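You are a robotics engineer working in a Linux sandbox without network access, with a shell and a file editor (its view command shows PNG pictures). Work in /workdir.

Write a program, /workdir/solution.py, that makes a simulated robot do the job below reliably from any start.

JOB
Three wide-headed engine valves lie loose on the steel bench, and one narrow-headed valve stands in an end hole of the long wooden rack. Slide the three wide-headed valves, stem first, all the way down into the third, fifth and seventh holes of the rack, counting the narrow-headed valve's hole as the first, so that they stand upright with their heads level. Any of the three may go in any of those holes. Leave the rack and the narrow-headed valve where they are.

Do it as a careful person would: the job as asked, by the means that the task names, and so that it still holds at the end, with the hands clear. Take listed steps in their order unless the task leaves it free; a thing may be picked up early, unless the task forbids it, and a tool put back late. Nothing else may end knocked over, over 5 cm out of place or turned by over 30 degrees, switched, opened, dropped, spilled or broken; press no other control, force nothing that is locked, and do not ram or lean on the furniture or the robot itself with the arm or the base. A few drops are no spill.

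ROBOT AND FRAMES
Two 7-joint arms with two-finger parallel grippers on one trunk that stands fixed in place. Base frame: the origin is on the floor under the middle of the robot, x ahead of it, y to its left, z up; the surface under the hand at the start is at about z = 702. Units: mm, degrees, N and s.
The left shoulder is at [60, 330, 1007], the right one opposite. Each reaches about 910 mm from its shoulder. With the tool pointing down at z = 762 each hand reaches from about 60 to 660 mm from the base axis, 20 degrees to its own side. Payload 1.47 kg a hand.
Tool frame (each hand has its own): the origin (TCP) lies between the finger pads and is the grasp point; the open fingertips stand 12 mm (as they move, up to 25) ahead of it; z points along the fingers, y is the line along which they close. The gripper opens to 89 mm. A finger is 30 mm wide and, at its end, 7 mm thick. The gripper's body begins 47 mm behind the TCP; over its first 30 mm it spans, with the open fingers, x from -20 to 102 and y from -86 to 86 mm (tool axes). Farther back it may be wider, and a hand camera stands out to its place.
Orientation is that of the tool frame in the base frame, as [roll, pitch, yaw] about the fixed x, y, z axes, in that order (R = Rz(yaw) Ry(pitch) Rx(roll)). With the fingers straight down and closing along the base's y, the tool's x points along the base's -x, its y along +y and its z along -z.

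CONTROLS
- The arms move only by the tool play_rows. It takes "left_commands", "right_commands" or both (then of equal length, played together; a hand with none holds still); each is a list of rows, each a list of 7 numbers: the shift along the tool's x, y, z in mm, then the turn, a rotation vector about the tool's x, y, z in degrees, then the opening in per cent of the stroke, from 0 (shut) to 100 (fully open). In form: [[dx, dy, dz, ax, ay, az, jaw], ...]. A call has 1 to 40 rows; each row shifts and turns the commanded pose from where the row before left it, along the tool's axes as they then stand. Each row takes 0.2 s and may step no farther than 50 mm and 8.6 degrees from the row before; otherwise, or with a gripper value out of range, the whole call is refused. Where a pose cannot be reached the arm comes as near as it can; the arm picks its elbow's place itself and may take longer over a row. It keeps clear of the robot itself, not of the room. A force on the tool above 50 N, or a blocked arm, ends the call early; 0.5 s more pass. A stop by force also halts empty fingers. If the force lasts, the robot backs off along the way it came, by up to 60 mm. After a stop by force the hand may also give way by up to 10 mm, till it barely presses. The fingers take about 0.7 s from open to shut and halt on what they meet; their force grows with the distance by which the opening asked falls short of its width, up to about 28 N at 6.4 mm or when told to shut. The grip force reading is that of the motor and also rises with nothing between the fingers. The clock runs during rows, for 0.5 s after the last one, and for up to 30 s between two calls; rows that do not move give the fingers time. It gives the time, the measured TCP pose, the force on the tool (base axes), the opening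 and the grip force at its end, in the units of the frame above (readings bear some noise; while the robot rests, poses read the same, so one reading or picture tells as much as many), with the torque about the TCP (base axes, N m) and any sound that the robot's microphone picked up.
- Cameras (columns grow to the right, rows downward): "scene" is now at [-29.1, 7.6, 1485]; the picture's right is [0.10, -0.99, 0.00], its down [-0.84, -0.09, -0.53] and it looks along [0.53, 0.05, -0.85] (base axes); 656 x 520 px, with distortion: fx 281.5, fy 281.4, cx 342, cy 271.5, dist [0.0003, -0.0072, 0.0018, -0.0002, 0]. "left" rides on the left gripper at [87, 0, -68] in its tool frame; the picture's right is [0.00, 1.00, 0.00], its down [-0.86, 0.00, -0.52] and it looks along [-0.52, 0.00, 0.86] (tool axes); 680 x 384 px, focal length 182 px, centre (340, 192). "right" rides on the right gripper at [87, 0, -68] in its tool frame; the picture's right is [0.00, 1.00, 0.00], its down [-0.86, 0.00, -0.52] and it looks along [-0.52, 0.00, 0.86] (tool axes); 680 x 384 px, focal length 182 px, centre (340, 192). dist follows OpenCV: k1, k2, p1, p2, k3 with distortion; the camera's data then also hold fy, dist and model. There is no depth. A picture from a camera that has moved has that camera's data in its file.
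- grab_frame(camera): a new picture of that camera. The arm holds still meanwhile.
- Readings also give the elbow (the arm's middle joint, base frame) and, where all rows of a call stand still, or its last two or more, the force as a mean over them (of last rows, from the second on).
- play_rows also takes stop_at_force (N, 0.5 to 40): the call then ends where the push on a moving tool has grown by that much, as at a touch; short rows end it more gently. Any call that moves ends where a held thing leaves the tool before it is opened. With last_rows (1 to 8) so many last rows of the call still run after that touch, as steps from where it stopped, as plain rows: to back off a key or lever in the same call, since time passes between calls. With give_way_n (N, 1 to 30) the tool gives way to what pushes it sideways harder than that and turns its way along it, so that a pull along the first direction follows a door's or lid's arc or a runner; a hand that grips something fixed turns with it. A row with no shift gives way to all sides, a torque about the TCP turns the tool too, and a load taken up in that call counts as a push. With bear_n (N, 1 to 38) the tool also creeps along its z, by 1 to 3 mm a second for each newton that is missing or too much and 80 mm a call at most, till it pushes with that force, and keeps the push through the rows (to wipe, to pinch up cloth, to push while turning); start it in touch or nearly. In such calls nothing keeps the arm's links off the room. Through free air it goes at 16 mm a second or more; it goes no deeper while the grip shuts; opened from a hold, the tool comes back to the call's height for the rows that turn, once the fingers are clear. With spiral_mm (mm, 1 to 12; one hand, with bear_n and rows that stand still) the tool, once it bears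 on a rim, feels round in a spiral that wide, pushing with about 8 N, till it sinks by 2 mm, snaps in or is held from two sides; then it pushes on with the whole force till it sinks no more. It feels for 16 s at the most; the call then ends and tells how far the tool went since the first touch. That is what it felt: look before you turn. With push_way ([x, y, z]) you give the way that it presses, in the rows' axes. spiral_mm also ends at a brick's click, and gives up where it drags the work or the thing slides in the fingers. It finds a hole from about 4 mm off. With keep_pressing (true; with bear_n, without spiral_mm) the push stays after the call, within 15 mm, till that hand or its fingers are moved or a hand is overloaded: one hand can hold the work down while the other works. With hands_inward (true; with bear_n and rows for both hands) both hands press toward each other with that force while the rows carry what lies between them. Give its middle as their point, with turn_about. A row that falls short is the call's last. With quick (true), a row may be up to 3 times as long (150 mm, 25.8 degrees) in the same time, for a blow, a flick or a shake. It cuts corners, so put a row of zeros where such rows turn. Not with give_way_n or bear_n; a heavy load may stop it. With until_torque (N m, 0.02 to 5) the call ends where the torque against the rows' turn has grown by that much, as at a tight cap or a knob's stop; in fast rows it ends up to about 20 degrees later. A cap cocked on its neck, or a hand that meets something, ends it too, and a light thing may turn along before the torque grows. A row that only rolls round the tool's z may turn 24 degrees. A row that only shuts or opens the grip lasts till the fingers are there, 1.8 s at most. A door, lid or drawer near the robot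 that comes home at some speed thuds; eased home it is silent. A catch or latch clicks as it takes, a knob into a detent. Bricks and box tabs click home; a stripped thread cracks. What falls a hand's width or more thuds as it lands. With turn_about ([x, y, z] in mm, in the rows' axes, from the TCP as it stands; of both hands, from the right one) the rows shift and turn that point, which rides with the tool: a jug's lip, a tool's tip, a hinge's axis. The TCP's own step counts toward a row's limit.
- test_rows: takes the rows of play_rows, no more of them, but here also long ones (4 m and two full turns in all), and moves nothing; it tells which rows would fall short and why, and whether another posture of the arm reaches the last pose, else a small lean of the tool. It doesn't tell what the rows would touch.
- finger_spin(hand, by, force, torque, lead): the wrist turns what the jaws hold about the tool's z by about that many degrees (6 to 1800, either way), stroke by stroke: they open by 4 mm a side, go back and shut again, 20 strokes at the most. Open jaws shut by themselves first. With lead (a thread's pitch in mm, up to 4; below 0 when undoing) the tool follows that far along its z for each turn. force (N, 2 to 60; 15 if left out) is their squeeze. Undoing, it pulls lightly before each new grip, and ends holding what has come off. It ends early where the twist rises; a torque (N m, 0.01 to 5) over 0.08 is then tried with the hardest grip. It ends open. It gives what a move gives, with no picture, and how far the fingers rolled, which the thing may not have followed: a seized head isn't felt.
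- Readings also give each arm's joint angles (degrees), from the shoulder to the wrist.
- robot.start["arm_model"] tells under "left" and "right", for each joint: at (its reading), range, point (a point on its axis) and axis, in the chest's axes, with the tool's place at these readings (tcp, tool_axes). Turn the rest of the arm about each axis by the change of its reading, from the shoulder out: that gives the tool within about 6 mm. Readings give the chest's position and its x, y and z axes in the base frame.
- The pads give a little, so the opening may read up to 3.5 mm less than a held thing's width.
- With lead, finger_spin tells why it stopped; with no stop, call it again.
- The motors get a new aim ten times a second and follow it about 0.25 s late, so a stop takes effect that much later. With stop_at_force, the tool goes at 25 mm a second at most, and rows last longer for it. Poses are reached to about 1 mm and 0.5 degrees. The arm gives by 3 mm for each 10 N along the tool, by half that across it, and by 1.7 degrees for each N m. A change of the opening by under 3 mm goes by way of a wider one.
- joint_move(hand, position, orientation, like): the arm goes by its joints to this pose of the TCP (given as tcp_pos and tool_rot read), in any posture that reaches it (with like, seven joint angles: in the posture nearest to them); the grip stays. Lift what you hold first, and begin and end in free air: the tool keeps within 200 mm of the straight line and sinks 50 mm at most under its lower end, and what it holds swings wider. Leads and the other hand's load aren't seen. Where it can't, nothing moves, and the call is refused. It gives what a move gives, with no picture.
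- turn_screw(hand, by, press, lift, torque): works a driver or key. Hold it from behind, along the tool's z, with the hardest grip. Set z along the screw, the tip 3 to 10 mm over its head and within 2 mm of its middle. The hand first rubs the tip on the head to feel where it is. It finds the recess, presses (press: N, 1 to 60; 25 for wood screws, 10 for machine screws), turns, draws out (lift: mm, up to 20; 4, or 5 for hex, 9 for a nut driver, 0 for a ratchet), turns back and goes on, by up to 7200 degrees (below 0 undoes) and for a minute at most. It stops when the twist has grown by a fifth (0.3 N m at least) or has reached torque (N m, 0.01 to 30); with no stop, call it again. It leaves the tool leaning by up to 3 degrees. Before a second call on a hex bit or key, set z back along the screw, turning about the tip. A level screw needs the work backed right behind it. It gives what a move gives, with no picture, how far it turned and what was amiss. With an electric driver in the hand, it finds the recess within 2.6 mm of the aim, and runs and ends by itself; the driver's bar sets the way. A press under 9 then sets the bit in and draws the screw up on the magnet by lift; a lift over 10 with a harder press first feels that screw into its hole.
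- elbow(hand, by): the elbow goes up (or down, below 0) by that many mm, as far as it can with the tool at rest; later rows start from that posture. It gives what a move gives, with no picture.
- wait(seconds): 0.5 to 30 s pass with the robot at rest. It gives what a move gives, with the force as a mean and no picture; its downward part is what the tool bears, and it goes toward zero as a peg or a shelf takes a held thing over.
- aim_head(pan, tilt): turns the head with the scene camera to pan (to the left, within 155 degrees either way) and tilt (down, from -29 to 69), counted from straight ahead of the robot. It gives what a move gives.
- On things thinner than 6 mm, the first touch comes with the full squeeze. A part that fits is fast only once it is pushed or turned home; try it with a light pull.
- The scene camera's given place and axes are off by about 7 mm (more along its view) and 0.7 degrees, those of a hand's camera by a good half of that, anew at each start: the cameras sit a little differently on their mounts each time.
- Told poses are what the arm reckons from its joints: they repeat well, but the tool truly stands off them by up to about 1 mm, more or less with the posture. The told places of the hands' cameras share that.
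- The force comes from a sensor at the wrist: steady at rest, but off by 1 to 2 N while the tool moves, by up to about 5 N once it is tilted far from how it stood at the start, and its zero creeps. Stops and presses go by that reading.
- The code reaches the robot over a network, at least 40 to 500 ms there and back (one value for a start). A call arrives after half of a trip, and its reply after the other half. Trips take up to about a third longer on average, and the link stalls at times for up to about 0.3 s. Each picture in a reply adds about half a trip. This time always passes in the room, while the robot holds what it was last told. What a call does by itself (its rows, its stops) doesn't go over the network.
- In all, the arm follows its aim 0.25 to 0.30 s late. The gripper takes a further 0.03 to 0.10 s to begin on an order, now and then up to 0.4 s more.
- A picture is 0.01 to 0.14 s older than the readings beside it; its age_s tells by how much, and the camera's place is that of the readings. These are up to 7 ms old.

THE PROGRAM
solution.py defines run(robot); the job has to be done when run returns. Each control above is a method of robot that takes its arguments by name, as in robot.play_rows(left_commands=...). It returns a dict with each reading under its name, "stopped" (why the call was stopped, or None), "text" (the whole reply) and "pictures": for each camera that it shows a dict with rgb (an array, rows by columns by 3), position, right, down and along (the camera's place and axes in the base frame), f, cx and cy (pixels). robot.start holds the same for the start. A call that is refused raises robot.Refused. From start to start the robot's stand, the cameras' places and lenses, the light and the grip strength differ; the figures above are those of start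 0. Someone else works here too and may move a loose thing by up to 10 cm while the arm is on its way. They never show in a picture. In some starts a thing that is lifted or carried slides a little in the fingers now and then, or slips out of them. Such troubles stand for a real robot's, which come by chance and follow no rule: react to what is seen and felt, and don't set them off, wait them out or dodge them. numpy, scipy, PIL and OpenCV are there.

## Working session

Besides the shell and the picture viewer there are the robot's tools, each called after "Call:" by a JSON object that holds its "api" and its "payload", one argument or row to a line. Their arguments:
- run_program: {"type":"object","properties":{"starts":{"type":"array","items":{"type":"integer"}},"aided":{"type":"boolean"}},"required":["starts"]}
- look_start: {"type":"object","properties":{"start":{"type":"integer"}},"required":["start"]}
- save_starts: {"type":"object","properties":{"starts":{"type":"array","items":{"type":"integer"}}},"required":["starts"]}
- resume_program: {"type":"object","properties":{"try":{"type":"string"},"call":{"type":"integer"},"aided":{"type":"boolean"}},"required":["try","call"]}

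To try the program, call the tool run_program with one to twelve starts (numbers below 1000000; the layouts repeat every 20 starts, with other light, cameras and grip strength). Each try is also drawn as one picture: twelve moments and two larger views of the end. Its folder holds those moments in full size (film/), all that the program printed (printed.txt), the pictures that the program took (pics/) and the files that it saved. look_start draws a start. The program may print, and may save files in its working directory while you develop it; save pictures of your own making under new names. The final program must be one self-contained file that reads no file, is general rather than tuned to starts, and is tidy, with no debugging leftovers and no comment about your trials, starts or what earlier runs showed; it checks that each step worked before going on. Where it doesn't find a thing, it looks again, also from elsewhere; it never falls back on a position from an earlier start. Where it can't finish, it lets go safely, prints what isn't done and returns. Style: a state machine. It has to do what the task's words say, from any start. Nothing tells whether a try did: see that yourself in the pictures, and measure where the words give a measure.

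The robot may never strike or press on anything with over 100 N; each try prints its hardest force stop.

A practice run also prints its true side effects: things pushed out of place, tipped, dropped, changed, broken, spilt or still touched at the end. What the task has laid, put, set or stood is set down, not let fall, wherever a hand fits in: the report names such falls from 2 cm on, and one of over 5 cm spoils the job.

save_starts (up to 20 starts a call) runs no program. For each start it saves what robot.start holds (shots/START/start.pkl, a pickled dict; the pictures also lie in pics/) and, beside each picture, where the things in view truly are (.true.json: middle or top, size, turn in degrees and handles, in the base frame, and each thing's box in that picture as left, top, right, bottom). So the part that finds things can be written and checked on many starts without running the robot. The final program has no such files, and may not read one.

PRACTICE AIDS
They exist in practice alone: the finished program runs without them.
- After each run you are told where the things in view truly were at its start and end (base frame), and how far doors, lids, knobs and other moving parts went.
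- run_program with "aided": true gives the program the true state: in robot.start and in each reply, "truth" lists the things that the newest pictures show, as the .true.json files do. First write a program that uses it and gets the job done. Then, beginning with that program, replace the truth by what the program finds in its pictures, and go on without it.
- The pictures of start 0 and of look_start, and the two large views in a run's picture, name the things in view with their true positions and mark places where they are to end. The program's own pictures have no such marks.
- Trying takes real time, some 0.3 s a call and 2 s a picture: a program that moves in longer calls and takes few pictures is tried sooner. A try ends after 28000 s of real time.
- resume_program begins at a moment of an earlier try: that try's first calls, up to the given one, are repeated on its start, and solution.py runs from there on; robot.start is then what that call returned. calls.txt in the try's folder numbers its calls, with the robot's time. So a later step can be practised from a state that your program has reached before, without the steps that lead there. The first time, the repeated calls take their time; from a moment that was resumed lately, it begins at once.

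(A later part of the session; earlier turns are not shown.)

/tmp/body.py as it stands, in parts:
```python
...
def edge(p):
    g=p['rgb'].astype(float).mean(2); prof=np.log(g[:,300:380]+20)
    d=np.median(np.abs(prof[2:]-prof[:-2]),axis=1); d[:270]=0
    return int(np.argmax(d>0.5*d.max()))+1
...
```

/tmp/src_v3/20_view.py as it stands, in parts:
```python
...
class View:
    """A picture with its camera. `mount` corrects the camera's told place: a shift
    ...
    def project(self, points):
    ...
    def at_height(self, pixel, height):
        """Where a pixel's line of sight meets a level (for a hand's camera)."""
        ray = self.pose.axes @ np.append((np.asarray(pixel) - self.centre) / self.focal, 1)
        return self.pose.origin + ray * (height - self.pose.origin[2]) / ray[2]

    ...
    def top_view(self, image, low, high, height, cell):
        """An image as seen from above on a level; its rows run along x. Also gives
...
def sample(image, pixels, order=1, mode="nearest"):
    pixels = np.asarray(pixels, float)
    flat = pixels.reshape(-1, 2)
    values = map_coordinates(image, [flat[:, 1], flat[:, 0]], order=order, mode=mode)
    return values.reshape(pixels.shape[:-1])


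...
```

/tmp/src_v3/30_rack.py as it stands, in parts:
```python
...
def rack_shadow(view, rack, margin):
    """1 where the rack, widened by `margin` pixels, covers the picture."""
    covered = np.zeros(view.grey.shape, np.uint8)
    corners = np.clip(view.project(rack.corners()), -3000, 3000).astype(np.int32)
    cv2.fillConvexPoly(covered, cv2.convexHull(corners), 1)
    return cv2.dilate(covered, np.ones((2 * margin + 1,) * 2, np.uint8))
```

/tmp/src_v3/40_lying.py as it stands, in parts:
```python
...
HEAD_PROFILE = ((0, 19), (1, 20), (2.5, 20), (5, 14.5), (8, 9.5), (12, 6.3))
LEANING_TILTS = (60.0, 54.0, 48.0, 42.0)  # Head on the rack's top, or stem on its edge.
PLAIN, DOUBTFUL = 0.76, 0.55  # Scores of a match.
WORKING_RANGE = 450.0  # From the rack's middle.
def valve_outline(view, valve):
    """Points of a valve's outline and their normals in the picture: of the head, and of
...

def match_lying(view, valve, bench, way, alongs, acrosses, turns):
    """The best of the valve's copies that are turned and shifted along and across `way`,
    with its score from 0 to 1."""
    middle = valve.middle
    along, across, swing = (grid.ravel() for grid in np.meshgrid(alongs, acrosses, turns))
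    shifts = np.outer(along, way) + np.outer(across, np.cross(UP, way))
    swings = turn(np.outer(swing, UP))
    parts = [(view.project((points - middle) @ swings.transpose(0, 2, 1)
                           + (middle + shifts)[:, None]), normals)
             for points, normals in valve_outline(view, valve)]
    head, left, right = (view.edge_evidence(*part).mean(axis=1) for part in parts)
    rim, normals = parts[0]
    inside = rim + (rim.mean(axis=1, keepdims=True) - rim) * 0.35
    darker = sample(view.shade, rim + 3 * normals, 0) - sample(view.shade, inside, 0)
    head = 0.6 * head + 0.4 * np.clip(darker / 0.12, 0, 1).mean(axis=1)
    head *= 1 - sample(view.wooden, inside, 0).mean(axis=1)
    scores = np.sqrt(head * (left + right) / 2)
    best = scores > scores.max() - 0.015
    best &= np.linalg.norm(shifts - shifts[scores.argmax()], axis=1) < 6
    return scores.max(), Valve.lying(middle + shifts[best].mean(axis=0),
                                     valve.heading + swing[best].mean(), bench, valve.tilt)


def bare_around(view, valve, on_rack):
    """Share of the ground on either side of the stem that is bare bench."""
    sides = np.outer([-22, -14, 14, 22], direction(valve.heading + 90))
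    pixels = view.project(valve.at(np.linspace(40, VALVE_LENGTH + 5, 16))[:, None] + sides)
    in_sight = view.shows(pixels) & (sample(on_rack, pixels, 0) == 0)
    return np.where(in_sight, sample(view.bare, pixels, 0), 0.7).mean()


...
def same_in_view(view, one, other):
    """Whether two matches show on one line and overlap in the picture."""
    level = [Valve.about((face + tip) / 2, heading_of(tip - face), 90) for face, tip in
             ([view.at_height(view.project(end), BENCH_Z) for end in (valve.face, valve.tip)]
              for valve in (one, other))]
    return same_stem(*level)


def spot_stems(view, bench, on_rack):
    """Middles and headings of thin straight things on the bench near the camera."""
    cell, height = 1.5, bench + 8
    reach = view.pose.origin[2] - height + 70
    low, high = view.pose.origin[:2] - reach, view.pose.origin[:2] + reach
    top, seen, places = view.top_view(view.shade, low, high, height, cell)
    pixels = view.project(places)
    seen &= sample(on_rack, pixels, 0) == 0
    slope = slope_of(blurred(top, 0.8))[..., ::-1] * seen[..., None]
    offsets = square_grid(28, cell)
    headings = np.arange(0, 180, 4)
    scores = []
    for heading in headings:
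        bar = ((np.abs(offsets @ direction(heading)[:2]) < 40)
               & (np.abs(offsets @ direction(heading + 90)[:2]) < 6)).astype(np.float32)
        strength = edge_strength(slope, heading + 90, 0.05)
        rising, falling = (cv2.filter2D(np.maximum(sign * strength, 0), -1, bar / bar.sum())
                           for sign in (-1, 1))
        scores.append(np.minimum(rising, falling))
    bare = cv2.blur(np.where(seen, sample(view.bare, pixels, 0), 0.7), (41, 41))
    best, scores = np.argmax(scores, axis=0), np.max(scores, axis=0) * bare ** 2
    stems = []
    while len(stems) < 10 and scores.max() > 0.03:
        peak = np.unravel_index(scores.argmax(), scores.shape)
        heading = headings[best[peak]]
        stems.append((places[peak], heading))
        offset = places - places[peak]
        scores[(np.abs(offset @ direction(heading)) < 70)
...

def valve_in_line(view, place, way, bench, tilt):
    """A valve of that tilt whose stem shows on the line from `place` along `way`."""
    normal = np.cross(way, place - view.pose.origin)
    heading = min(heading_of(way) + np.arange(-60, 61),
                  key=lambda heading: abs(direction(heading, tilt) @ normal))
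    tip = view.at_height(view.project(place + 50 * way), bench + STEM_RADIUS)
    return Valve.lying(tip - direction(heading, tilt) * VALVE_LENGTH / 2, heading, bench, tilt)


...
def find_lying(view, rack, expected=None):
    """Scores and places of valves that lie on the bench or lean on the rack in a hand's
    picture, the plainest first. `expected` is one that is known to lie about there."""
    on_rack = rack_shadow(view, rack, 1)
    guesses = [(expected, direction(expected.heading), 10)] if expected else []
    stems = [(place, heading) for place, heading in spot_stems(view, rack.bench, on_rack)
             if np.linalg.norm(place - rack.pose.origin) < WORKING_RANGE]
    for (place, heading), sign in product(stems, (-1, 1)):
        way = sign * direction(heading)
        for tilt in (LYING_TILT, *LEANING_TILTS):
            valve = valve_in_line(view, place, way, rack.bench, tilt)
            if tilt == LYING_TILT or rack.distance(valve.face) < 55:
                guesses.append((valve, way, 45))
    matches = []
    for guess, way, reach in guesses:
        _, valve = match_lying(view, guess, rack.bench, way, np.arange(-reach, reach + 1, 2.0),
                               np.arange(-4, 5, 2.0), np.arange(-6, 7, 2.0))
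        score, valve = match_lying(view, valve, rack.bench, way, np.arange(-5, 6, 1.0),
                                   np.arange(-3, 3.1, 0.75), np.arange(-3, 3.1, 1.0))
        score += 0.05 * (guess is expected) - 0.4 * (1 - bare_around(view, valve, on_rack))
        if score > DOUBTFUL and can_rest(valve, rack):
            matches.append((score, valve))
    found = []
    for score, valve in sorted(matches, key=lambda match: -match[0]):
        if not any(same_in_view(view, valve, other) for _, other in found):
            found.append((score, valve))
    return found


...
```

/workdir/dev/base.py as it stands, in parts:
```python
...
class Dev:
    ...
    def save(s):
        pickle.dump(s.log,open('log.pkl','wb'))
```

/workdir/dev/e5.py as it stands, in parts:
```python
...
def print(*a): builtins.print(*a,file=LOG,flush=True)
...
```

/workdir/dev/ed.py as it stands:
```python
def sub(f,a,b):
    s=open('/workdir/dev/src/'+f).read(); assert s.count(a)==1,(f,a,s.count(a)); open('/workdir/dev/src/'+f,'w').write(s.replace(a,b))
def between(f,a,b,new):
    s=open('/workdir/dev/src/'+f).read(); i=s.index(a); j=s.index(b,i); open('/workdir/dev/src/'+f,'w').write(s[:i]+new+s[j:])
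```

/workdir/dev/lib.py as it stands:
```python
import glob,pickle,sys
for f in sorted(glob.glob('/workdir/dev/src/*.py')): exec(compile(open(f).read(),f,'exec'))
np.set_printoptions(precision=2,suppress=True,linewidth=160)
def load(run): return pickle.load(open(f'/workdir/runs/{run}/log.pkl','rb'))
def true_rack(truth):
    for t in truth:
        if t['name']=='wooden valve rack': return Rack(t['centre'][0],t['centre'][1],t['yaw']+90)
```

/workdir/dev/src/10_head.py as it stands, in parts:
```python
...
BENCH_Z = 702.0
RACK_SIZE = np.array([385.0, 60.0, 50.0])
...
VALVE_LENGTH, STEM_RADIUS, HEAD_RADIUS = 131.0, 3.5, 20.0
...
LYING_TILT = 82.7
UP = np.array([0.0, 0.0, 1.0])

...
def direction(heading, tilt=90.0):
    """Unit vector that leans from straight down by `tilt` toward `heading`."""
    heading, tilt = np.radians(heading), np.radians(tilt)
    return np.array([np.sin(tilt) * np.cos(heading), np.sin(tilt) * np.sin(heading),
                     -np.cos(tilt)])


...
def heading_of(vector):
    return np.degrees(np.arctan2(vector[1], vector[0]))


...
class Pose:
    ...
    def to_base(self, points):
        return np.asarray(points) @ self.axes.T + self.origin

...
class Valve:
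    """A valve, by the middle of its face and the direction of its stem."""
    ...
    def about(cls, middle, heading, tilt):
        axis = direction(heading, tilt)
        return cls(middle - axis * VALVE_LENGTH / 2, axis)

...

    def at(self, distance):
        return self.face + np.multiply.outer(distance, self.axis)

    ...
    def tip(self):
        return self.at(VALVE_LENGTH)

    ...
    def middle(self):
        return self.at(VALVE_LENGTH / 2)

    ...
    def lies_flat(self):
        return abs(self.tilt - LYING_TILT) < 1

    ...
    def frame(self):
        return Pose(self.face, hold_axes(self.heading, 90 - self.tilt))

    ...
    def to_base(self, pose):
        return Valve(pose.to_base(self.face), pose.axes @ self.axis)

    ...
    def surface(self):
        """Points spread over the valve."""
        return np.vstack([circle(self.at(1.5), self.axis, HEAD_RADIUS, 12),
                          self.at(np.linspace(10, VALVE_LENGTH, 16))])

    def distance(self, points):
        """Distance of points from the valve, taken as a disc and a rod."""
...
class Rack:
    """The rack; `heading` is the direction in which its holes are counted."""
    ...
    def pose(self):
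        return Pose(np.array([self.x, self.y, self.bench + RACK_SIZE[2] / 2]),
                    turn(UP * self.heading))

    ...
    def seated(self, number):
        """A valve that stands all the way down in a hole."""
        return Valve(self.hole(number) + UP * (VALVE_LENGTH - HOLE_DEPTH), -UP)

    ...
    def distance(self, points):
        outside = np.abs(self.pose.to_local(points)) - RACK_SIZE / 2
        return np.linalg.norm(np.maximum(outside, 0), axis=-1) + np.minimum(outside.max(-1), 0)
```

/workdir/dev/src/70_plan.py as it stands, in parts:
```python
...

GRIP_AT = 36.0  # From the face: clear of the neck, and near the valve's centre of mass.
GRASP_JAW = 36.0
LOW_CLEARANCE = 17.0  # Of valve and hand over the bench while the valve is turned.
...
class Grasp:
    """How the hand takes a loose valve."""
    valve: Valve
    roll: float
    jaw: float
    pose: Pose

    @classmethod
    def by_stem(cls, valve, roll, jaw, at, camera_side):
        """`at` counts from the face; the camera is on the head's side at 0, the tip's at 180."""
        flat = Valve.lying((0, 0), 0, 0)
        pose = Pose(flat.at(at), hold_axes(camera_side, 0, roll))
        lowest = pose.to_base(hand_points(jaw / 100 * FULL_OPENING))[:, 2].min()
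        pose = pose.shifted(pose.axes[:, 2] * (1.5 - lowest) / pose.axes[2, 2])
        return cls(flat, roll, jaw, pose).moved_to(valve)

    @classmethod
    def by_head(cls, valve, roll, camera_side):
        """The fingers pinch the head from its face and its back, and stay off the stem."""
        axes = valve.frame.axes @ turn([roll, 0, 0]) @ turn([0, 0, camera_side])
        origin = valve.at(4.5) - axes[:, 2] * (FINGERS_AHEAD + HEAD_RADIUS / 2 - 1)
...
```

```bash
cd /workdir/runs; for r in 022*; do echo == $r; grep -E "INDUCED|TROUBLE|Error" $r/log.txt | cut -c1-120; done; cd ../dev; cat v_wide.py; python3 - <<'E'
exec(open('/workdir/dev/lib.py').read())
for s in (10,11,13):
    L=load(f'022_start{s}'); print(s,len(L),[(t['centre'],t['tilt']) for t in L[-6]['reply']['truth'] if t['name']=='inlet valve'])
E
```

```text
== 022_start10
   INDUCED row 6/13 pitch 6 hole 3 tip [-32.8  -3.9  23.7]
   INDUCED row 11/13 pitch 6 hole 5 tip [-17.8  -3.7  25.3]
   INDUCED row 1/13 pitch 6 hole 7 tip [-104.3    0.1   -8.6]
IndexError: list index out of range
== 022_start11
   INDUCED row 7/13 pitch 5 hole 3 tip [-7.8  0.9 25.7]
   INDUCED row 3/13 pitch 1 hole 7 tip [-72.6   2.2   8.5]
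   INDUCED row 7/13 pitch 0 hole 5 tip [-4.9 -3.  24.4]
IndexError: list index out of range
== 022_start12
   INDUCED row 3/13 pitch 3 hole 3 tip [-81.5   3.6   8.6]
   INDUCED row 4/13 pitch 2 hole 5 tip [-56.9   1.   16.2]
   INDUCED row 5/13 pitch 2 hole 7 tip [-44.    5.   25.1]
IndexError: list index out of range
== 022_start13
   INDUCED row 9/13 pitch 3 hole 3 tip [-1.8 -1.1 23.1]
   INDUCED row 6/13 pitch 2 hole 7 tip [-29.5   2.2  25.4]
   INDUCED row 12/13 pitch 2 hole 5 tip [-5.1  1.5 24.7]
IndexError: list index out of range
== 022_start14
   INDUCED row 12/13 pitch 2 hole 3 tip [-1.1 -6.  24.1]
115 turn_upright TROUBLE the valve slipped out of the fingers pics 15-14
115 recover TROUBLE the arm was stopped on its way pics 15-14
   INDUCED row 7/13 pitch 4 hole 7 tip [-6.7 -0.6 24.7]
   INDUCED row 7/13 pitch 4 hole 5 tip [-6.3  5.2 24.1]
== 022_start3
   INDUCED row 10/13 pitch 4 hole 7 tip [-9.9  0.3 24.8]
   INDUCED row 9/13 pitch 1 hole 5 tip [-0.3  5.  24.6]
   INDUCED row 1/13 pitch 0 hole 3 tip [-91.6  45.1  -8.5]
IndexError: list index out of range
== 022_start5
   INDUCED row 4/13 pitch 3 hole 7 tip [-59.9   1.7  16. ]
   INDUCED row 7/13 pitch 4 hole 5 tip [-6.9 -1.6 24.1]
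   INDUCED row 12/13 pitch 4 hole 7 tip [-4.4  1.8 24.4]
IndexError: list index out of range
== 022_start6
   INDUCED row 2/13 pitch 1 hole 7 tip [-85.8   1.    0.3]
   INDUCED row 11/13 pitch 3 hole 5 tip [-8.5  5.9 24.3]
   INDUCED row 5/13 pitch 1 hole 3 tip [-48.3   4.6  24.3]
IndexError: list index out of range
exec(open('/workdir/dev/lib.py').read())
from PIL import Image, ImageDraw
run=sys.argv[1]; P=load(run); ims=[]
for i in map(int,sys.argv[2:]):
    p=P[i]; v=View(p['pic'],p['mount'] if p['mount'] is not None else np.zeros(6),p['state'][p['cam']+'_opening'])
    r=Rack(*p['rack']); f=find_lying(v,r)
    t=[t for t in (p['reply'].get('truth') or []) if t['name']=='inlet valve' and t['tilt']>10]
    print(i,p['tag'],[(round(s,2),x.middle[:2].round(1),round(x.heading),round(x.tilt)) for s,x in f],[x['centre'] for x in t])
    im=Image.fromarray(p['pic']['rgb']).resize((800,452),Image.LANCZOS); d=ImageDraw.Draw(im)
    for s,x in f:
        for pts,_ in valve_outline(v,x):
            for q in v.project(pts): a,b=(q[0]+.5)*800/680,(q[1]+.5)*800/680; d.ellipse((a-1,b-1,a+1,b+1),fill='red')
    d.text((5,5),str(i),fill='yellow'); ims.append(im)
W=Image.new('RGB',(1600,452*((len(ims)+1)//2)))
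for k,im in enumerate(ims): W.paste(im,(k%2*800,k//2*452))
W.save('/tmp/o.png')
10 26 [([478.0, 38.0, 714.0], 83), ([540.0, -78.0, 764.0], 83), ([393.0, -165.0, 714.0], 83)]
11 29 [([556.0, 84.0, 767.0], 180), ([353.0, -208.0, 714.0], 83), ([343.0, -327.0, 714.0], 83)]
13 24 [([551.0, -114.0, 714.0], 83), ([465.0, -98.0, 764.0], 83), ([437.0, -288.0, 714.0], 83)]
```

```bash
cd /workdir/dev; python3 v_wide.py 022_start10 20 21; cp /tmp/o.png /tmp/a.png; python3 v_wide.py 022_start13 18 19;  cp /tmp/o.png /tmp/b.png; python3 v_wide.py 020_start105 45 46; python3 - <<'E'
from PIL import Image
W=Image.new('RGB',(1600,452*3))
for k,f in enumerate(('a','b','o')): W.paste(Image.open(f'/tmp/{f}.png'),(0,452*k))
W.save('/tmp/o.png')
E
```

```text
20 survey [(np.float32(0.94), array([ 396.7, -163.9]), 178, 83), (np.float32(0.75), array([479.7,  35.3]), -77, 83), (np.float32(0.62), array([249.1, 213.1]), 173, 83), (np.float32(0.57), array([ 273.6, -111.5]), 94, 83)] [[478.0, 38.0, 714.0], [540.0, -78.0, 764.0], [393.0, -165.0, 714.0]]
21 survey [(np.float32(0.88), array([ 393.1, -161.4]), 178, 83), (np.float32(0.72), array([479.1,  33.7]), -71, 83), (np.float32(0.67), array([742.5, -41.1]), 10, 83), (np.float32(0.57), array([603.8, -36.4]), 161, 83)] [[478.0, 38.0, 714.0], [540.0, -78.0, 764.0], [393.0, -165.0, 714.0]]
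18 survey [(np.float32(0.97), array([ 436.6, -288.9]), -128, 83), (np.float32(0.78), array([ 552.6, -114.9]), -109, 83), (np.float32(0.63), array([479.4, 214. ]), -91, 83)] [[551.0, -114.0, 714.0], [465.0, -98.0, 764.0], [437.0, -288.0, 714.0]]
19 survey [(np.float32(0.95), array([ 437.7, -287.9]), -127, 83), (np.float32(0.86), array([ 550.1, -118.1]), -109, 83)] [[551.0, -114.0, 714.0], [465.0, -98.0, 764.0], [437.0, -288.0, 714.0]]
45 survey [(np.float32(0.68), array([477.2, 212.4]), -95, 83)] []
46 survey [(np.float32(0.75), array([450.1, 105.4]), 171, 42)] []
```

View /tmp/o.png

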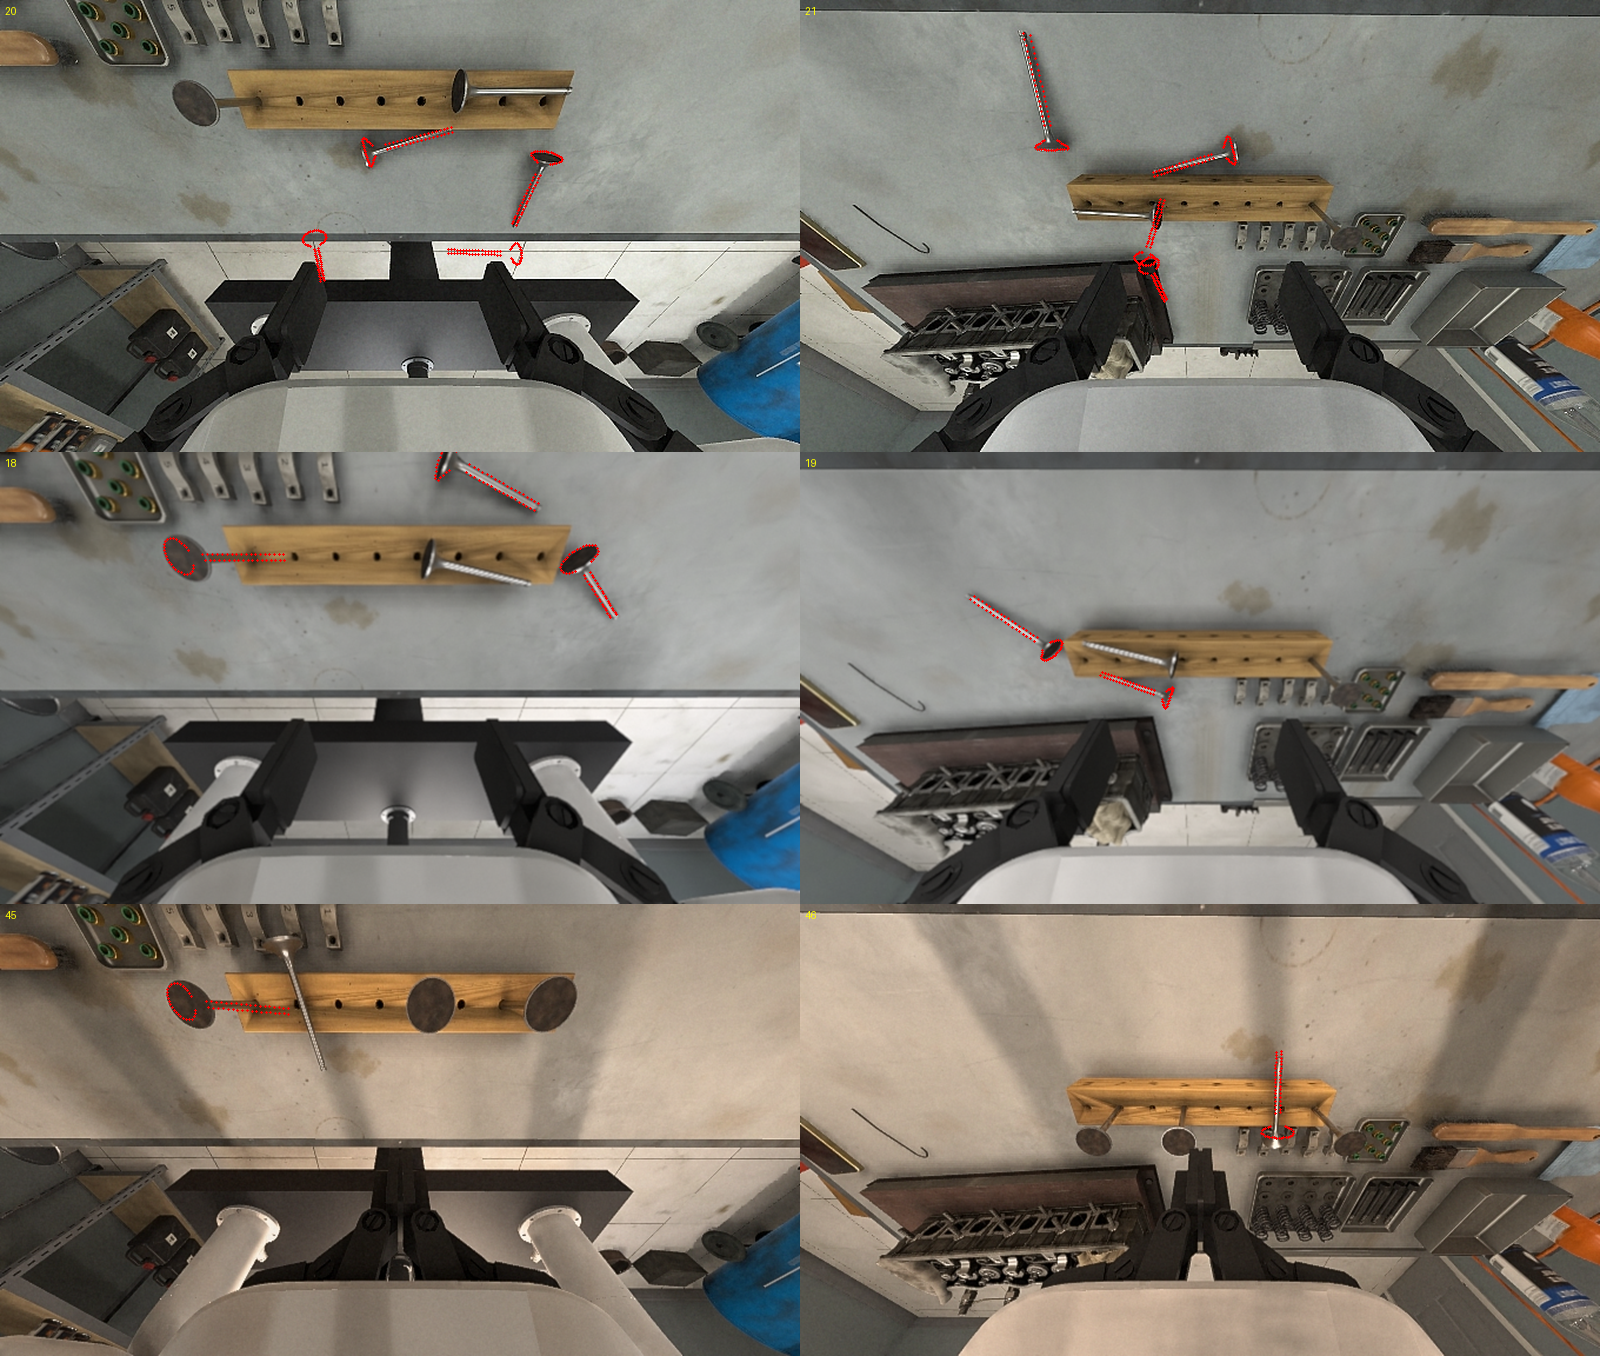

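```bash
cd /workdir/dev
grep -n "def rack_shadow" -A12 src/30_rack.py; grep -n "Valve.lying\|lies_flat\|LYING_TILT" src/*.py | cut -c1-150; cat t_loose.py mk_set.py
```

```text
103:def rack_shadow(view, rack, margin):
104-    """1 where the rack, widened by `margin` pixels, covers the picture."""
105-    covered = np.zeros(view.grey.shape, np.uint8)
106-    corners = np.clip(view.project(rack.corners()), -3000, 3000).astype(np.int32)
107-    cv2.fillConvexPoly(covered, cv2.convexHull(corners), 1)
108-    return cv2.dilate(covered, np.ones((2 * margin + 1,) * 2, np.uint8))
src/10_head.py:26:LYING_TILT = 82.7
src/10_head.py:111:    def lying(cls, middle, heading, bench, tilt=LYING_TILT):
src/10_head.py:138:    def lies_flat(self):
src/10_head.py:139:        return abs(self.tilt - LYING_TILT) < 1
src/40_lying.py:51:    return scores.max(), Valve.lying(middle + shifts[best].mean(axis=0),
src/40_lying.py:116:    return Valve.lying(tip - direction(heading, tilt) * VALVE_LENGTH / 2, heading, bench, tilt)
src/40_lying.py:124:    return gap > -8 and (valve.lies_flat or (gap < 9 and over_rack))
src/40_lying.py:136:        for tilt in (LYING_TILT, *LEANING_TILTS):
src/40_lying.py:138:            if tilt == LYING_TILT or rack.distance(valve.face) < 55:
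src/70_plan.py:26:        flat = Valve.lying((0, 0), 0, 0)
src/70_plan.py:71:                       (*spot[:2], heading + swing, sign * LYING_TILT, 0),
src/70_plan.py:72:                       (*spot[:2], heading + swing, sign * LYING_TILT, -sign * 90)])
src/70_plan.py:119:        places = [(GRIP_AT, 0)] if valve.lies_flat else []
src/70_plan.py:127:    if valve.lies_flat and not direct:
src/70_plan.py:209:    places = [Valve.lying(rack.pose.origin + BEFORE_RACK * rack.front + aside * along,
exec(open('/workdir/dev/lib.py').read())
import time
from multiprocessing import Pool
S=pickle.load(open('/workdir/dev/loose.pkl','rb'))
if len(sys.argv)>1: S=[s for s in S if s['run'].startswith(tuple(sys.argv[1].split(',')))]
def one(s):
    v=View(s['pic'],s['mount'],s['opening']); rack=Rack(*s['rack']); t=time.process_time()
    F=find_lying(v,rack); t=time.process_time()-t
    out=[]
    for c,tilt in s['valves']:
        c=np.array(c); px=v.project(c)
        ring=v.project(c+65*circle(np.zeros(3),UP,1,8))
        vis=v.shows(ring).mean()>0.8 and np.linalg.norm((c-v.pose.origin)[:2])<v.pose.origin[2]-702+30
        m=[f for f in F if np.linalg.norm(f[1].middle-c)<12]
        out.append((('hit' if m[0][0]>PLAIN else 'weak') if m else 'MISS' if vis else 'hidden',c,tilt,m and (np.linalg.norm(m[0][1].middle-c),m[0][1].tilt,m[0][0])))
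    for sc,f in F:
        if not any(np.linalg.norm(f.middle-np.array(c))<12 for c,_ in s['valves']): out.append(('FALSE' if sc>PLAIN else 'false',f.middle,round(f.tilt),(0,0,sc)))
    return out,t
if __name__=='__main__':
    R=Pool(2).map(one,S)
    import collections
    print(collections.Counter(o[0] for r,_ in R for o in r),'time',np.mean([t for _,t in R]))
    print('err',np.percentile([o[3][0] for r,_ in R for o in r if o[0]=='hit'],[50,90,100]))
    for s,(r,_) in zip(S,R):
        bad=[f'{o[0]} {np.round(o[1]).astype(int)} t{o[2]:.0f}'+(f' s{o[3][2]:.2f}' if o[3] else '')+(f' as t{o[3][1]:.0f} e{o[3][0]:.0f}' if o[0]=='hit' else '') for o in r if o[0] in('MISS','FALSE','weak') or o[0]=='false' and o[3][2]>0.64 or o[0]=='hit' and (o[2]<80 or o[3][1]<80)]
        if bad: print(s['run'],s['i'],s['tag'][0],np.round(s['pic']['position']).astype(int),'|',' ; '.join(bad))
# collects survey/inspect pictures with truth into /workdir/dev/loose.pkl
exec(open('/workdir/dev/lib.py').read())
import os
S=[]
for d in sorted(glob.glob('/workdir/runs/*_start*')):
    run=os.path.basename(d)
    if int(run[:3])<8 or int(run[:3])==9 or not os.path.exists(d+'/log.pkl'): continue
    L=load(run); seen=set()
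    for i,e in enumerate(L):
        if e['tag'] not in('survey','inspect') or 'truth' not in e['reply']: continue
        vs=[(tuple(t['centre']),t['tilt']) for t in e['reply']['truth'] if t['name']=='inlet valve' and 700<t['centre'][2]<770]
        key=(tuple(np.round(np.array(e['pic']['position'])/25)),tuple(sorted((round(c[0]/12),round(c[1]/12)) for c,_ in vs)))
        if key in seen: continue
        seen.add(key)
        S.append(dict(run=run,i=i,tag=e['tag'],pic=e['pic'],mount=e['mount'],rack=e['rack'],opening=e['state'][e['cam']+'_opening'],valves=vs))
pickle.dump(S,open('/workdir/dev/loose.pkl','wb')); print(len(S))
```

```bash
cd /workdir/dev; python3 - <<'E'
s=open('mk_set.py').read()
s=s.replace("        if e['tag'] not in","        if run=='020_start105' and 45<=i<=50: e['reply']['truth']=[dict(name='inlet valve',centre=[469,107,756],tilt=90)]\n        if e['tag'] not in")
s=s.replace("700<t['centre'][2]<770]","700<t['centre'][2]<770]; up=[tuple(t['centre']) for t in e['reply']['truth'] if t['name'].endswith('t valve') and t['centre'][2]>=770]")
s=s.replace("valves=vs)","valves=vs,up=up)")
open('mk_set.py','w').write(s)
s=open('t_loose.py').read()
s=s.replace("    F=find_lying(v,rack);","    st=[rack.seated(n) for n in (1,3,5,7) if n==1 or (s['run']=='020_start105' and n>3) or any(np.linalg.norm(rack.seated(n).middle-np.array(c))<15 for c in s['up'])]\n    F=[f for f in find_lying(v,rack) if not any(same_in_view(v,f[1],o) for o in st)];")
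open('t_loose.py','w').write(s)
E
python3 mk_set.py; time python3 t_loose.py > /tmp/loose_old.txt; head -2 /tmp/loose_old.txt; grep -o "as t[0-9]*" /tmp/loose_old.txt | sort | uniq -c; grep -o " t[0-9]* s[0-9.]* as" /tmp/loose_old.txt | cut -c1-5 | sort | uniq -c
```

```text
672
Still running in the background as job /tmp/bash_jobs.1000/dfc7bf71196c (pid 6552).
```

```bash
cd /workdir/dev; python3 - <<'E'
exec(open('/workdir/dev/ed.py').read())
between('10_head.py','''    @classmethod
    def lying''','    def at(self','''    @classmethod
    def lying(cls, middle, heading, bench):
        """A valve that touches the bench with its tip and the rim of its head."""
        return cls.about(np.append(middle[:2], bench + LYING_HEIGHT), heading, LYING_TILT)

''')
sub('10_head.py','LYING_TILT = 82.7\n','LYING_HEIGHT, LYING_TILT = 11.8, 82.7  # Of its middle, and of its stem from straight down.\n')
sub('10_head.py','''    def lies_flat(self):
        return abs(self.tilt - LYING_TILT) < 1''','''    def lies_on_bench(self):
        return self.face[2] < BENCH_Z + 2 * HEAD_RADIUS''')
sub('40_lying.py','''LEANING_TILTS = (60.0, 54.0, 48.0, 42.0)  # Head on the rack's top, or stem on its edge.
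''','''# Heights of the middle and tilts of a valve that the rack bears: from one with its tip on the
# bench, to one with its head over the edge.
RACK_RESTS = ((36.0, 60.0), (44.0, 68.0), (52.5, 75.0), (61.8, LYING_TILT), (53.5, 90.0))
''')
sub('40_lying.py','def match_lying(view, valve, bench, way,','def match_lying(view, valve, way,')
sub('40_lying.py','''    return scores.max(), Valve.lying(middle + shifts[best].mean(axis=0),
                                     valve.heading + swing[best].mean(), bench, valve.tilt)''','''    return scores.max(), Valve.about(middle + shifts[best].mean(axis=0),
                                     valve.heading + swing[best].mean(), valve.tilt)''')
between('40_lying.py','def spot_stems','    slope = slope_of','''def spot_stems(view, image, where, bare, middle, reach):
    """Middles and headings of thin straight things in an image, `where` it is 1 and mostly
    `bare`. They are sought on the level of `middle`, that far round it."""
    cell = 1.5
    top, seen, places = view.top_view(image, middle - reach, middle + reach, middle[2], cell)
    pixels = view.project(places)
    seen &= sample(where, pixels, 0) > 0
''')
sub('40_lying.py','sample(view.bare, pixels, 0), 0.7), (41, 41))','sample(bare, pixels, 0), 0.7), (41, 41))')
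between('40_lying.py','def valve_in_line','    found = []','''def valve_in_line(view, place, way, height, tilt):
    """A valve of that height and tilt whose stem shows on the line from `place` along `way`."""
    normal = np.cross(way, place - view.pose.origin)
    heading = min(heading_of(way) + np.arange(-60, 61),
                  key=lambda heading: abs(direction(heading, tilt) @ normal))
    return Valve.about(view.at_height(view.project(place - 15 * way), height), heading, tilt)


def can_rest(valve, rack):
    """Whether a valve keeps out of the rack and, unless it lies on the bench, is borne by it."""
    if rack.distance(valve.surface()).min() < -8:
        return False
    head_end = valve.frame.to_base([[0, 0, HEAD_RADIUS], [-GRIP_AT, 0, STEM_RADIUS]])
    tip_end = valve.at(np.linspace(GRIP_AT + 10, VALVE_LENGTH, 18))
    return valve.lies_on_bench or (
        rack.distance(head_end).min() < 5
        and min(rack.distance(tip_end).min(), valve.tip[2] - rack.bench) < STEM_RADIUS + 5)


def guess_lying(view, rack, on_rack):
    """Valves that may show as the stems in a picture, each with its way along the stem."""
    below = np.append(view.pose.origin[:2], rack.bench + 8)
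    stems = spot_stems(view, view.shade, 1 - on_rack, view.bare, below,
                       view.pose.origin[2] - rack.bench + 60)
    stems += spot_stems(view, view.wooden, rack_shadow(view, rack, -2), view.wooden,
                        rack.pose.origin + UP * (RACK_SIZE[2] / 2 + 8), RACK_SIZE[0] / 2)[:5]
    rests = ((LYING_HEIGHT, LYING_TILT), *RACK_RESTS)
    for (place, heading), sign, (height, tilt) in product(stems, (-1, 1), rests):
        way = sign * direction(heading)
        valve = valve_in_line(view, place, way, rack.bench + height, tilt)
        if (np.linalg.norm(place - rack.pose.origin) < WORKING_RANGE
                and (valve.lies_on_bench or rack.distance(valve.face) < 60)):
            yield valve, way


def find_lying(view, rack, expected=None):
    """Scores and places of valves that lie on the bench or on the rack in a hand's picture,
    the plainest first. `expected` is one that is known to lie about there."""
    on_rack = rack_shadow(view, rack, 1)
    guesses = [(expected, direction(expected.heading), 10)] if expected else []
    guesses += [(valve, way, 45) for valve, way in guess_lying(view, rack, on_rack)]
    matches = []
    for guess, way, reach in guesses:
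        _, valve = match_lying(view, guess, way, np.arange(-reach, reach + 1, 2.0),
                               np.arange(-4, 5, 2.0), np.arange(-6, 7, 2.0))
        score, valve = match_lying(view, valve, way, np.arange(-5, 6, 1.0),
                                   np.arange(-3, 3.1, 0.75), np.arange(-3, 3.1, 1.0))
        score += 0.05 * (guess is expected) - 0.4 * (1 - bare_around(view, valve, on_rack))
        if score > DOUBTFUL and can_rest(valve, rack):
            matches.append((score, valve))
''')
sub('30_rack.py','''    """1 where the rack, widened by `margin` pixels, covers the picture."""''','''    """1 where the rack covers the picture, widened or narrowed by `margin` pixels."""''')
sub('30_rack.py','''    return cv2.dilate(covered, np.ones((2 * margin + 1,) * 2, np.uint8))''','''    change = cv2.dilate if margin > 0 else cv2.erode
    return change(covered, np.ones((2 * abs(margin) + 1,) * 2, np.uint8))''')
sub('70_plan.py','if valve.lies_flat else','if valve.lies_on_bench else')
sub('70_plan.py','if valve.lies_flat and not direct','if valve.tilt > 70 and not direct')
sub('70_plan.py','''GRIP_AT = 36.0  # From the face: clear of the neck, and near the valve's centre of mass.
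''','')
sub('10_head.py','UP = np.array','''GRIP_AT = 36.0  # From the face: clear of the neck, and near the valve's centre of mass.
UP = np.array''')
E
sed -n 85,108p src/40_lying.py; grep -n "rack_shadow" src/*
```

```text
    pixels = view.project(places)
    seen &= sample(where, pixels, 0) > 0
    slope = slope_of(blurred(top, 0.8))[..., ::-1] * seen[..., None]
    offsets = square_grid(28, cell)
    headings = np.arange(0, 180, 4)
    scores = []
    for heading in headings:
        bar = ((np.abs(offsets @ direction(heading)[:2]) < 40)
               & (np.abs(offsets @ direction(heading + 90)[:2]) < 6)).astype(np.float32)
        strength = edge_strength(slope, heading + 90, 0.05)
        rising, falling = (cv2.filter2D(np.maximum(sign * strength, 0), -1, bar / bar.sum())
                           for sign in (-1, 1))
        scores.append(np.minimum(rising, falling))
    bare = cv2.blur(np.where(seen, sample(bare, pixels, 0), 0.7), (41, 41))
    best, scores = np.argmax(scores, axis=0), np.max(scores, axis=0) * bare ** 2
    stems = []
    while len(stems) < 10 and scores.max() > 0.03:
        peak = np.unravel_index(scores.argmax(), scores.shape)
        heading = headings[best[peak]]
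        stems.append((places[peak], heading))
        offset = places - places[peak]
        scores[(np.abs(offset @ direction(heading)) < 70)
               & (np.abs(offset @ direction(heading + 90)) < 12)] = 0
    return stems
src/30_rack.py:103:def rack_shadow(view, rack, margin):
src/40_lying.py:135:    stems += spot_stems(view, view.wooden, rack_shadow(view, rack, -2), view.wooden,
src/40_lying.py:149:    on_rack = rack_shadow(view, rack, 1)
```

```bash
cd /workdir/dev; cat /tmp/bash_jobs.1000/dfc7bf71196c/stdout; python3 t_loose.py 020,021_start0,022_start10,022_start13 > /tmp/l1.txt; head -2 /tmp/l1.txt; grep -E "t90|764|738|FALSE" /tmp/l1.txt | cut -c1-230 | head -60
```

```text
672
Counter({'hit': 852, 'false': 361, 'hidden': 273, 'weak': 109, 'MISS': 58, 'FALSE': 7}) time 2.0202555815505963
err [ 2.18  3.62 11.2 ]
     63 as t60
     63  t60 
Counter({'hit': 86, 'false': 40, 'hidden': 25, 'weak': 11, 'MISS': 7, 'FALSE': 2}) time 3.7825106901276597
err [ 1.85  3.91 10.59]
Counter({'hit': 86, 'false': 40, 'hidden': 25, 'weak': 11, 'MISS': 7, 'FALSE': 2}) time 3.7825106901276597
020_start105 45 s [ 486   -4 1034] | weak [469 107 756] t90 s0.68
020_start105 48 s [ 471  216 1034] | weak [469 107 756] t90 s0.71
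020_start105 49 s [ 482 -104 1034] | MISS [469 107 756] t90 ; false [456 113 745] t68 s0.68
021_start0 20 s [ 485  -52 1034] | hit [420  80 738] t60 s0.89 as t60 e2
021_start0 21 i [525 126 944] | MISS [420  80 738] t60
021_start0 23 s [ 342  -52 1034] | hit [420  80 738] t60 s0.79 as t60 e1
021_start0 24 s [ 471 -272 1034] | hit [420  80 738] t60 s0.83 as t60 e5
021_start0 25 s [ 470  168 1034] | MISS [420  80 738] t60 ; false [440  84 737] t60 s0.76
021_start0 26 s [ 481 -152 1034] | weak [420  80 738] t60 s0.70
021_start0 27 s [ 481   48 1034] | hit [420  80 738] t60 s0.85 as t60 e3
021_start0 31 s [ 485  -53 1034] | hit [420  80 738] t60 s0.88 as t60 e2 ; hit [ 404 -190  738] t60 s0.96 as t60 e3
021_start0 32 s [ 341  -52 1034] | weak [420  80 738] t60 s0.76 ; hit [ 404 -190  738] t60 s0.86 as t60 e2
021_start0 33 s [ 469  167 1034] | MISS [420  80 738] t60 ; hit [ 404 -190  738] t60 s0.89 as t60 e4 ; FALSE [439  83 737] t60 s0.77
021_start0 34 s [ 470 -273 1035] | hit [420  80 738] t60 s0.80 as t60 e7 ; hit [ 404 -190  738] t60 s0.99 as t60 e1
021_start0 35 s [ 480   48 1035] | hit [420  80 738] t60 s0.83 as t60 e4 ; false [ 402 -217  713] t83 s0.70
022_start10 16 s [ 519  268 1035] | MISS [478  38 714] t83 ; FALSE [267 244 714] t83 s0.81 ; false [264 429 714] t83 s0.70
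022_start10 24 s [ 530  148 1035] | false [525 -76 764] t83 s0.64
022_start10 25 s [ 531  -52 1035] | weak [540 -78 764] t83 s0.71
022_start13 19 s [ 340   -3 1035] | weak [465 -98 764] t83 s0.70
022_start13 21 s [ 469 -222 1035] | hit [465 -98 764] t83 s0.82 as t75 e11 ; false [ 545 -131  713] t83 s0.69
022_start13 23 s [ 480 -103 1034] | weak [465 -98 764] t83 s0.71
```

```bash
cd /workdir/dev; cat > v_guess.py <<'E'
exec(open('/workdir/dev/lib.py').read())
from PIL import Image, ImageDraw
ims=[]
for a in sys.argv[1:]:
    run,i,*c=a.split(':'); p=load(run)[int(i)]; c=np.array(list(map(float,c)))
    v=View(p['pic'],p['mount'],p['state'][p['cam']+'_opening']); rack=Rack(*p['rack']); on=rack_shadow(v,rack,1); M=[]
    for g,way in guess_lying(v,rack,on):
        if np.linalg.norm(g.middle-c)>70: continue
        _,x=match_lying(v,g,way,np.arange(-45,46,2.),np.arange(-4,5,2.),np.arange(-6,7,2.)); s,x=match_lying(v,x,way,np.arange(-5,6,1.),np.arange(-3,3.1,.75),np.arange(-3,3.1,1.))
        M.append((s,bare_around(v,x,on),can_rest(x,rack),x))
    M.sort(key=lambda m:-m[0]); print(a)
    for s,b,r,x in M[:4]: print('   %.2f bare %.2f'%(s,b),r,x.middle.round(),round(x.heading),round(x.tilt))
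    u,w=v.project(c).astype(int); K=3
    im=Image.fromarray(p['pic']['rgb']).crop((u-88,w-70,u+88,w+70)).resize((176*K,140*K),Image.BICUBIC); d=ImageDraw.Draw(im)
    for s,b,r,x in M[:1]:
        for pts,_ in valve_outline(v,x):
            for q in v.project(pts): e,f=(q[0]-u+88.5)*K,(q[1]-w+70.5)*K; d.ellipse((e-1,f-1,e+1,f+1),fill='red')
    ims.append(im)
W=Image.new('RGB',(530*3,422*((len(ims)+2)//3)))
for k,im in enumerate(ims): W.paste(im,(k%3*530,k//3*422))
W.save('/tmp/o.png')
E
python3 v_guess.py 022_start10:20:540:-78:764 022_start10:21:540:-78:764 022_start10:24:540:-78:764 022_start13:18:465:-98:764 022_start13:21:465:-98:764 022_start13:23:465:-98:764 020_start105:45:469:107:756 020_start105:46:469:107:756 020_start105:49:469:107:756
```

```text
022_start10:20:540:-78:764
   1.00 bare 0.77 False [541. -79. 756.] -89 90
   0.99 bare 0.70 False [542. -87. 714.] -89 83
   0.99 bare 0.79 True [541. -77. 764.] -89 83
   0.91 bare 0.70 False [540. -77. 755.] -90 75
022_start10:21:540:-78:764
   0.98 bare 0.69 False [569. -88. 714.] -92 83
   0.97 bare 0.73 False [547. -79. 756.] -94 90
   0.95 bare 0.75 True [542. -77. 764.] -90 83
   0.91 bare 0.70 False [547. -73. 755.] -87 75
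022_start10:24:540:-78:764
   1.00 bare 0.71 True [541. -76. 764.] -90 83
   0.99 bare 0.73 False [542. -76. 755.] -89 75
   0.99 bare 0.70 False [ 544. -107.  714.] -89 83
   0.98 bare 0.77 False [541. -87. 756.] -89 90
022_start13:18:465:-98:764
   0.94 bare 0.82 False [ 465. -100.  755.] -103 90
   0.92 bare 0.78 False [ 464. -105.  713.] -102 83
   0.89 bare 0.83 True [464. -99. 763.] -102 83
   0.82 bare 0.83 True [ 463. -100.  754.] -101 75
022_start13:21:465:-98:764
   0.89 bare 0.82 True [464. -95. 754.] -103 75
   0.87 bare 0.83 True [464. -98. 763.] -102 83
   0.86 bare 0.82 False [464. -90. 745.] -103 68
   0.86 bare 0.82 False [465. -88. 755.] -101 90
022_start13:23:465:-98:764
   0.82 bare 0.80 False [461. -90. 713.] -102 83
   0.78 bare 0.83 True [462. -98. 754.] -101 75
   0.75 bare 0.83 True [ 462. -102.  763.] -102 83
   0.74 bare 0.82 False [462. -97. 745.] -103 68
020_start105:45:469:107:756
   0.76 bare 0.80 False [476. 115. 737.] 171 60
   0.75 bare 0.84 False [469. 107. 754.] 179 75
   0.74 bare 0.84 False [469. 107. 754.] 179 75
   0.74 bare 0.85 True [473. 103. 755.] -179 90
020_start105:46:469:107:756
   0.85 bare 0.79 True [470. 108. 755.] -173 90
   0.85 bare 0.48 False [528. 122. 737.] 179 60
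   0.82 bare 0.84 True [455. 105. 755.] -171 90
   0.81 bare 0.48 False [521. 116. 745.] 179 68
020_start105:49:469:107:756
   0.74 bare 0.57 False [507. 110. 755.] -179 90
   0.74 bare 0.83 False [471. 101. 754.] 167 75
   0.73 bare 0.57 False [507. 109. 754.] 171 75
   0.73 bare 0.86 True [456. 113. 745.] 170 68
```

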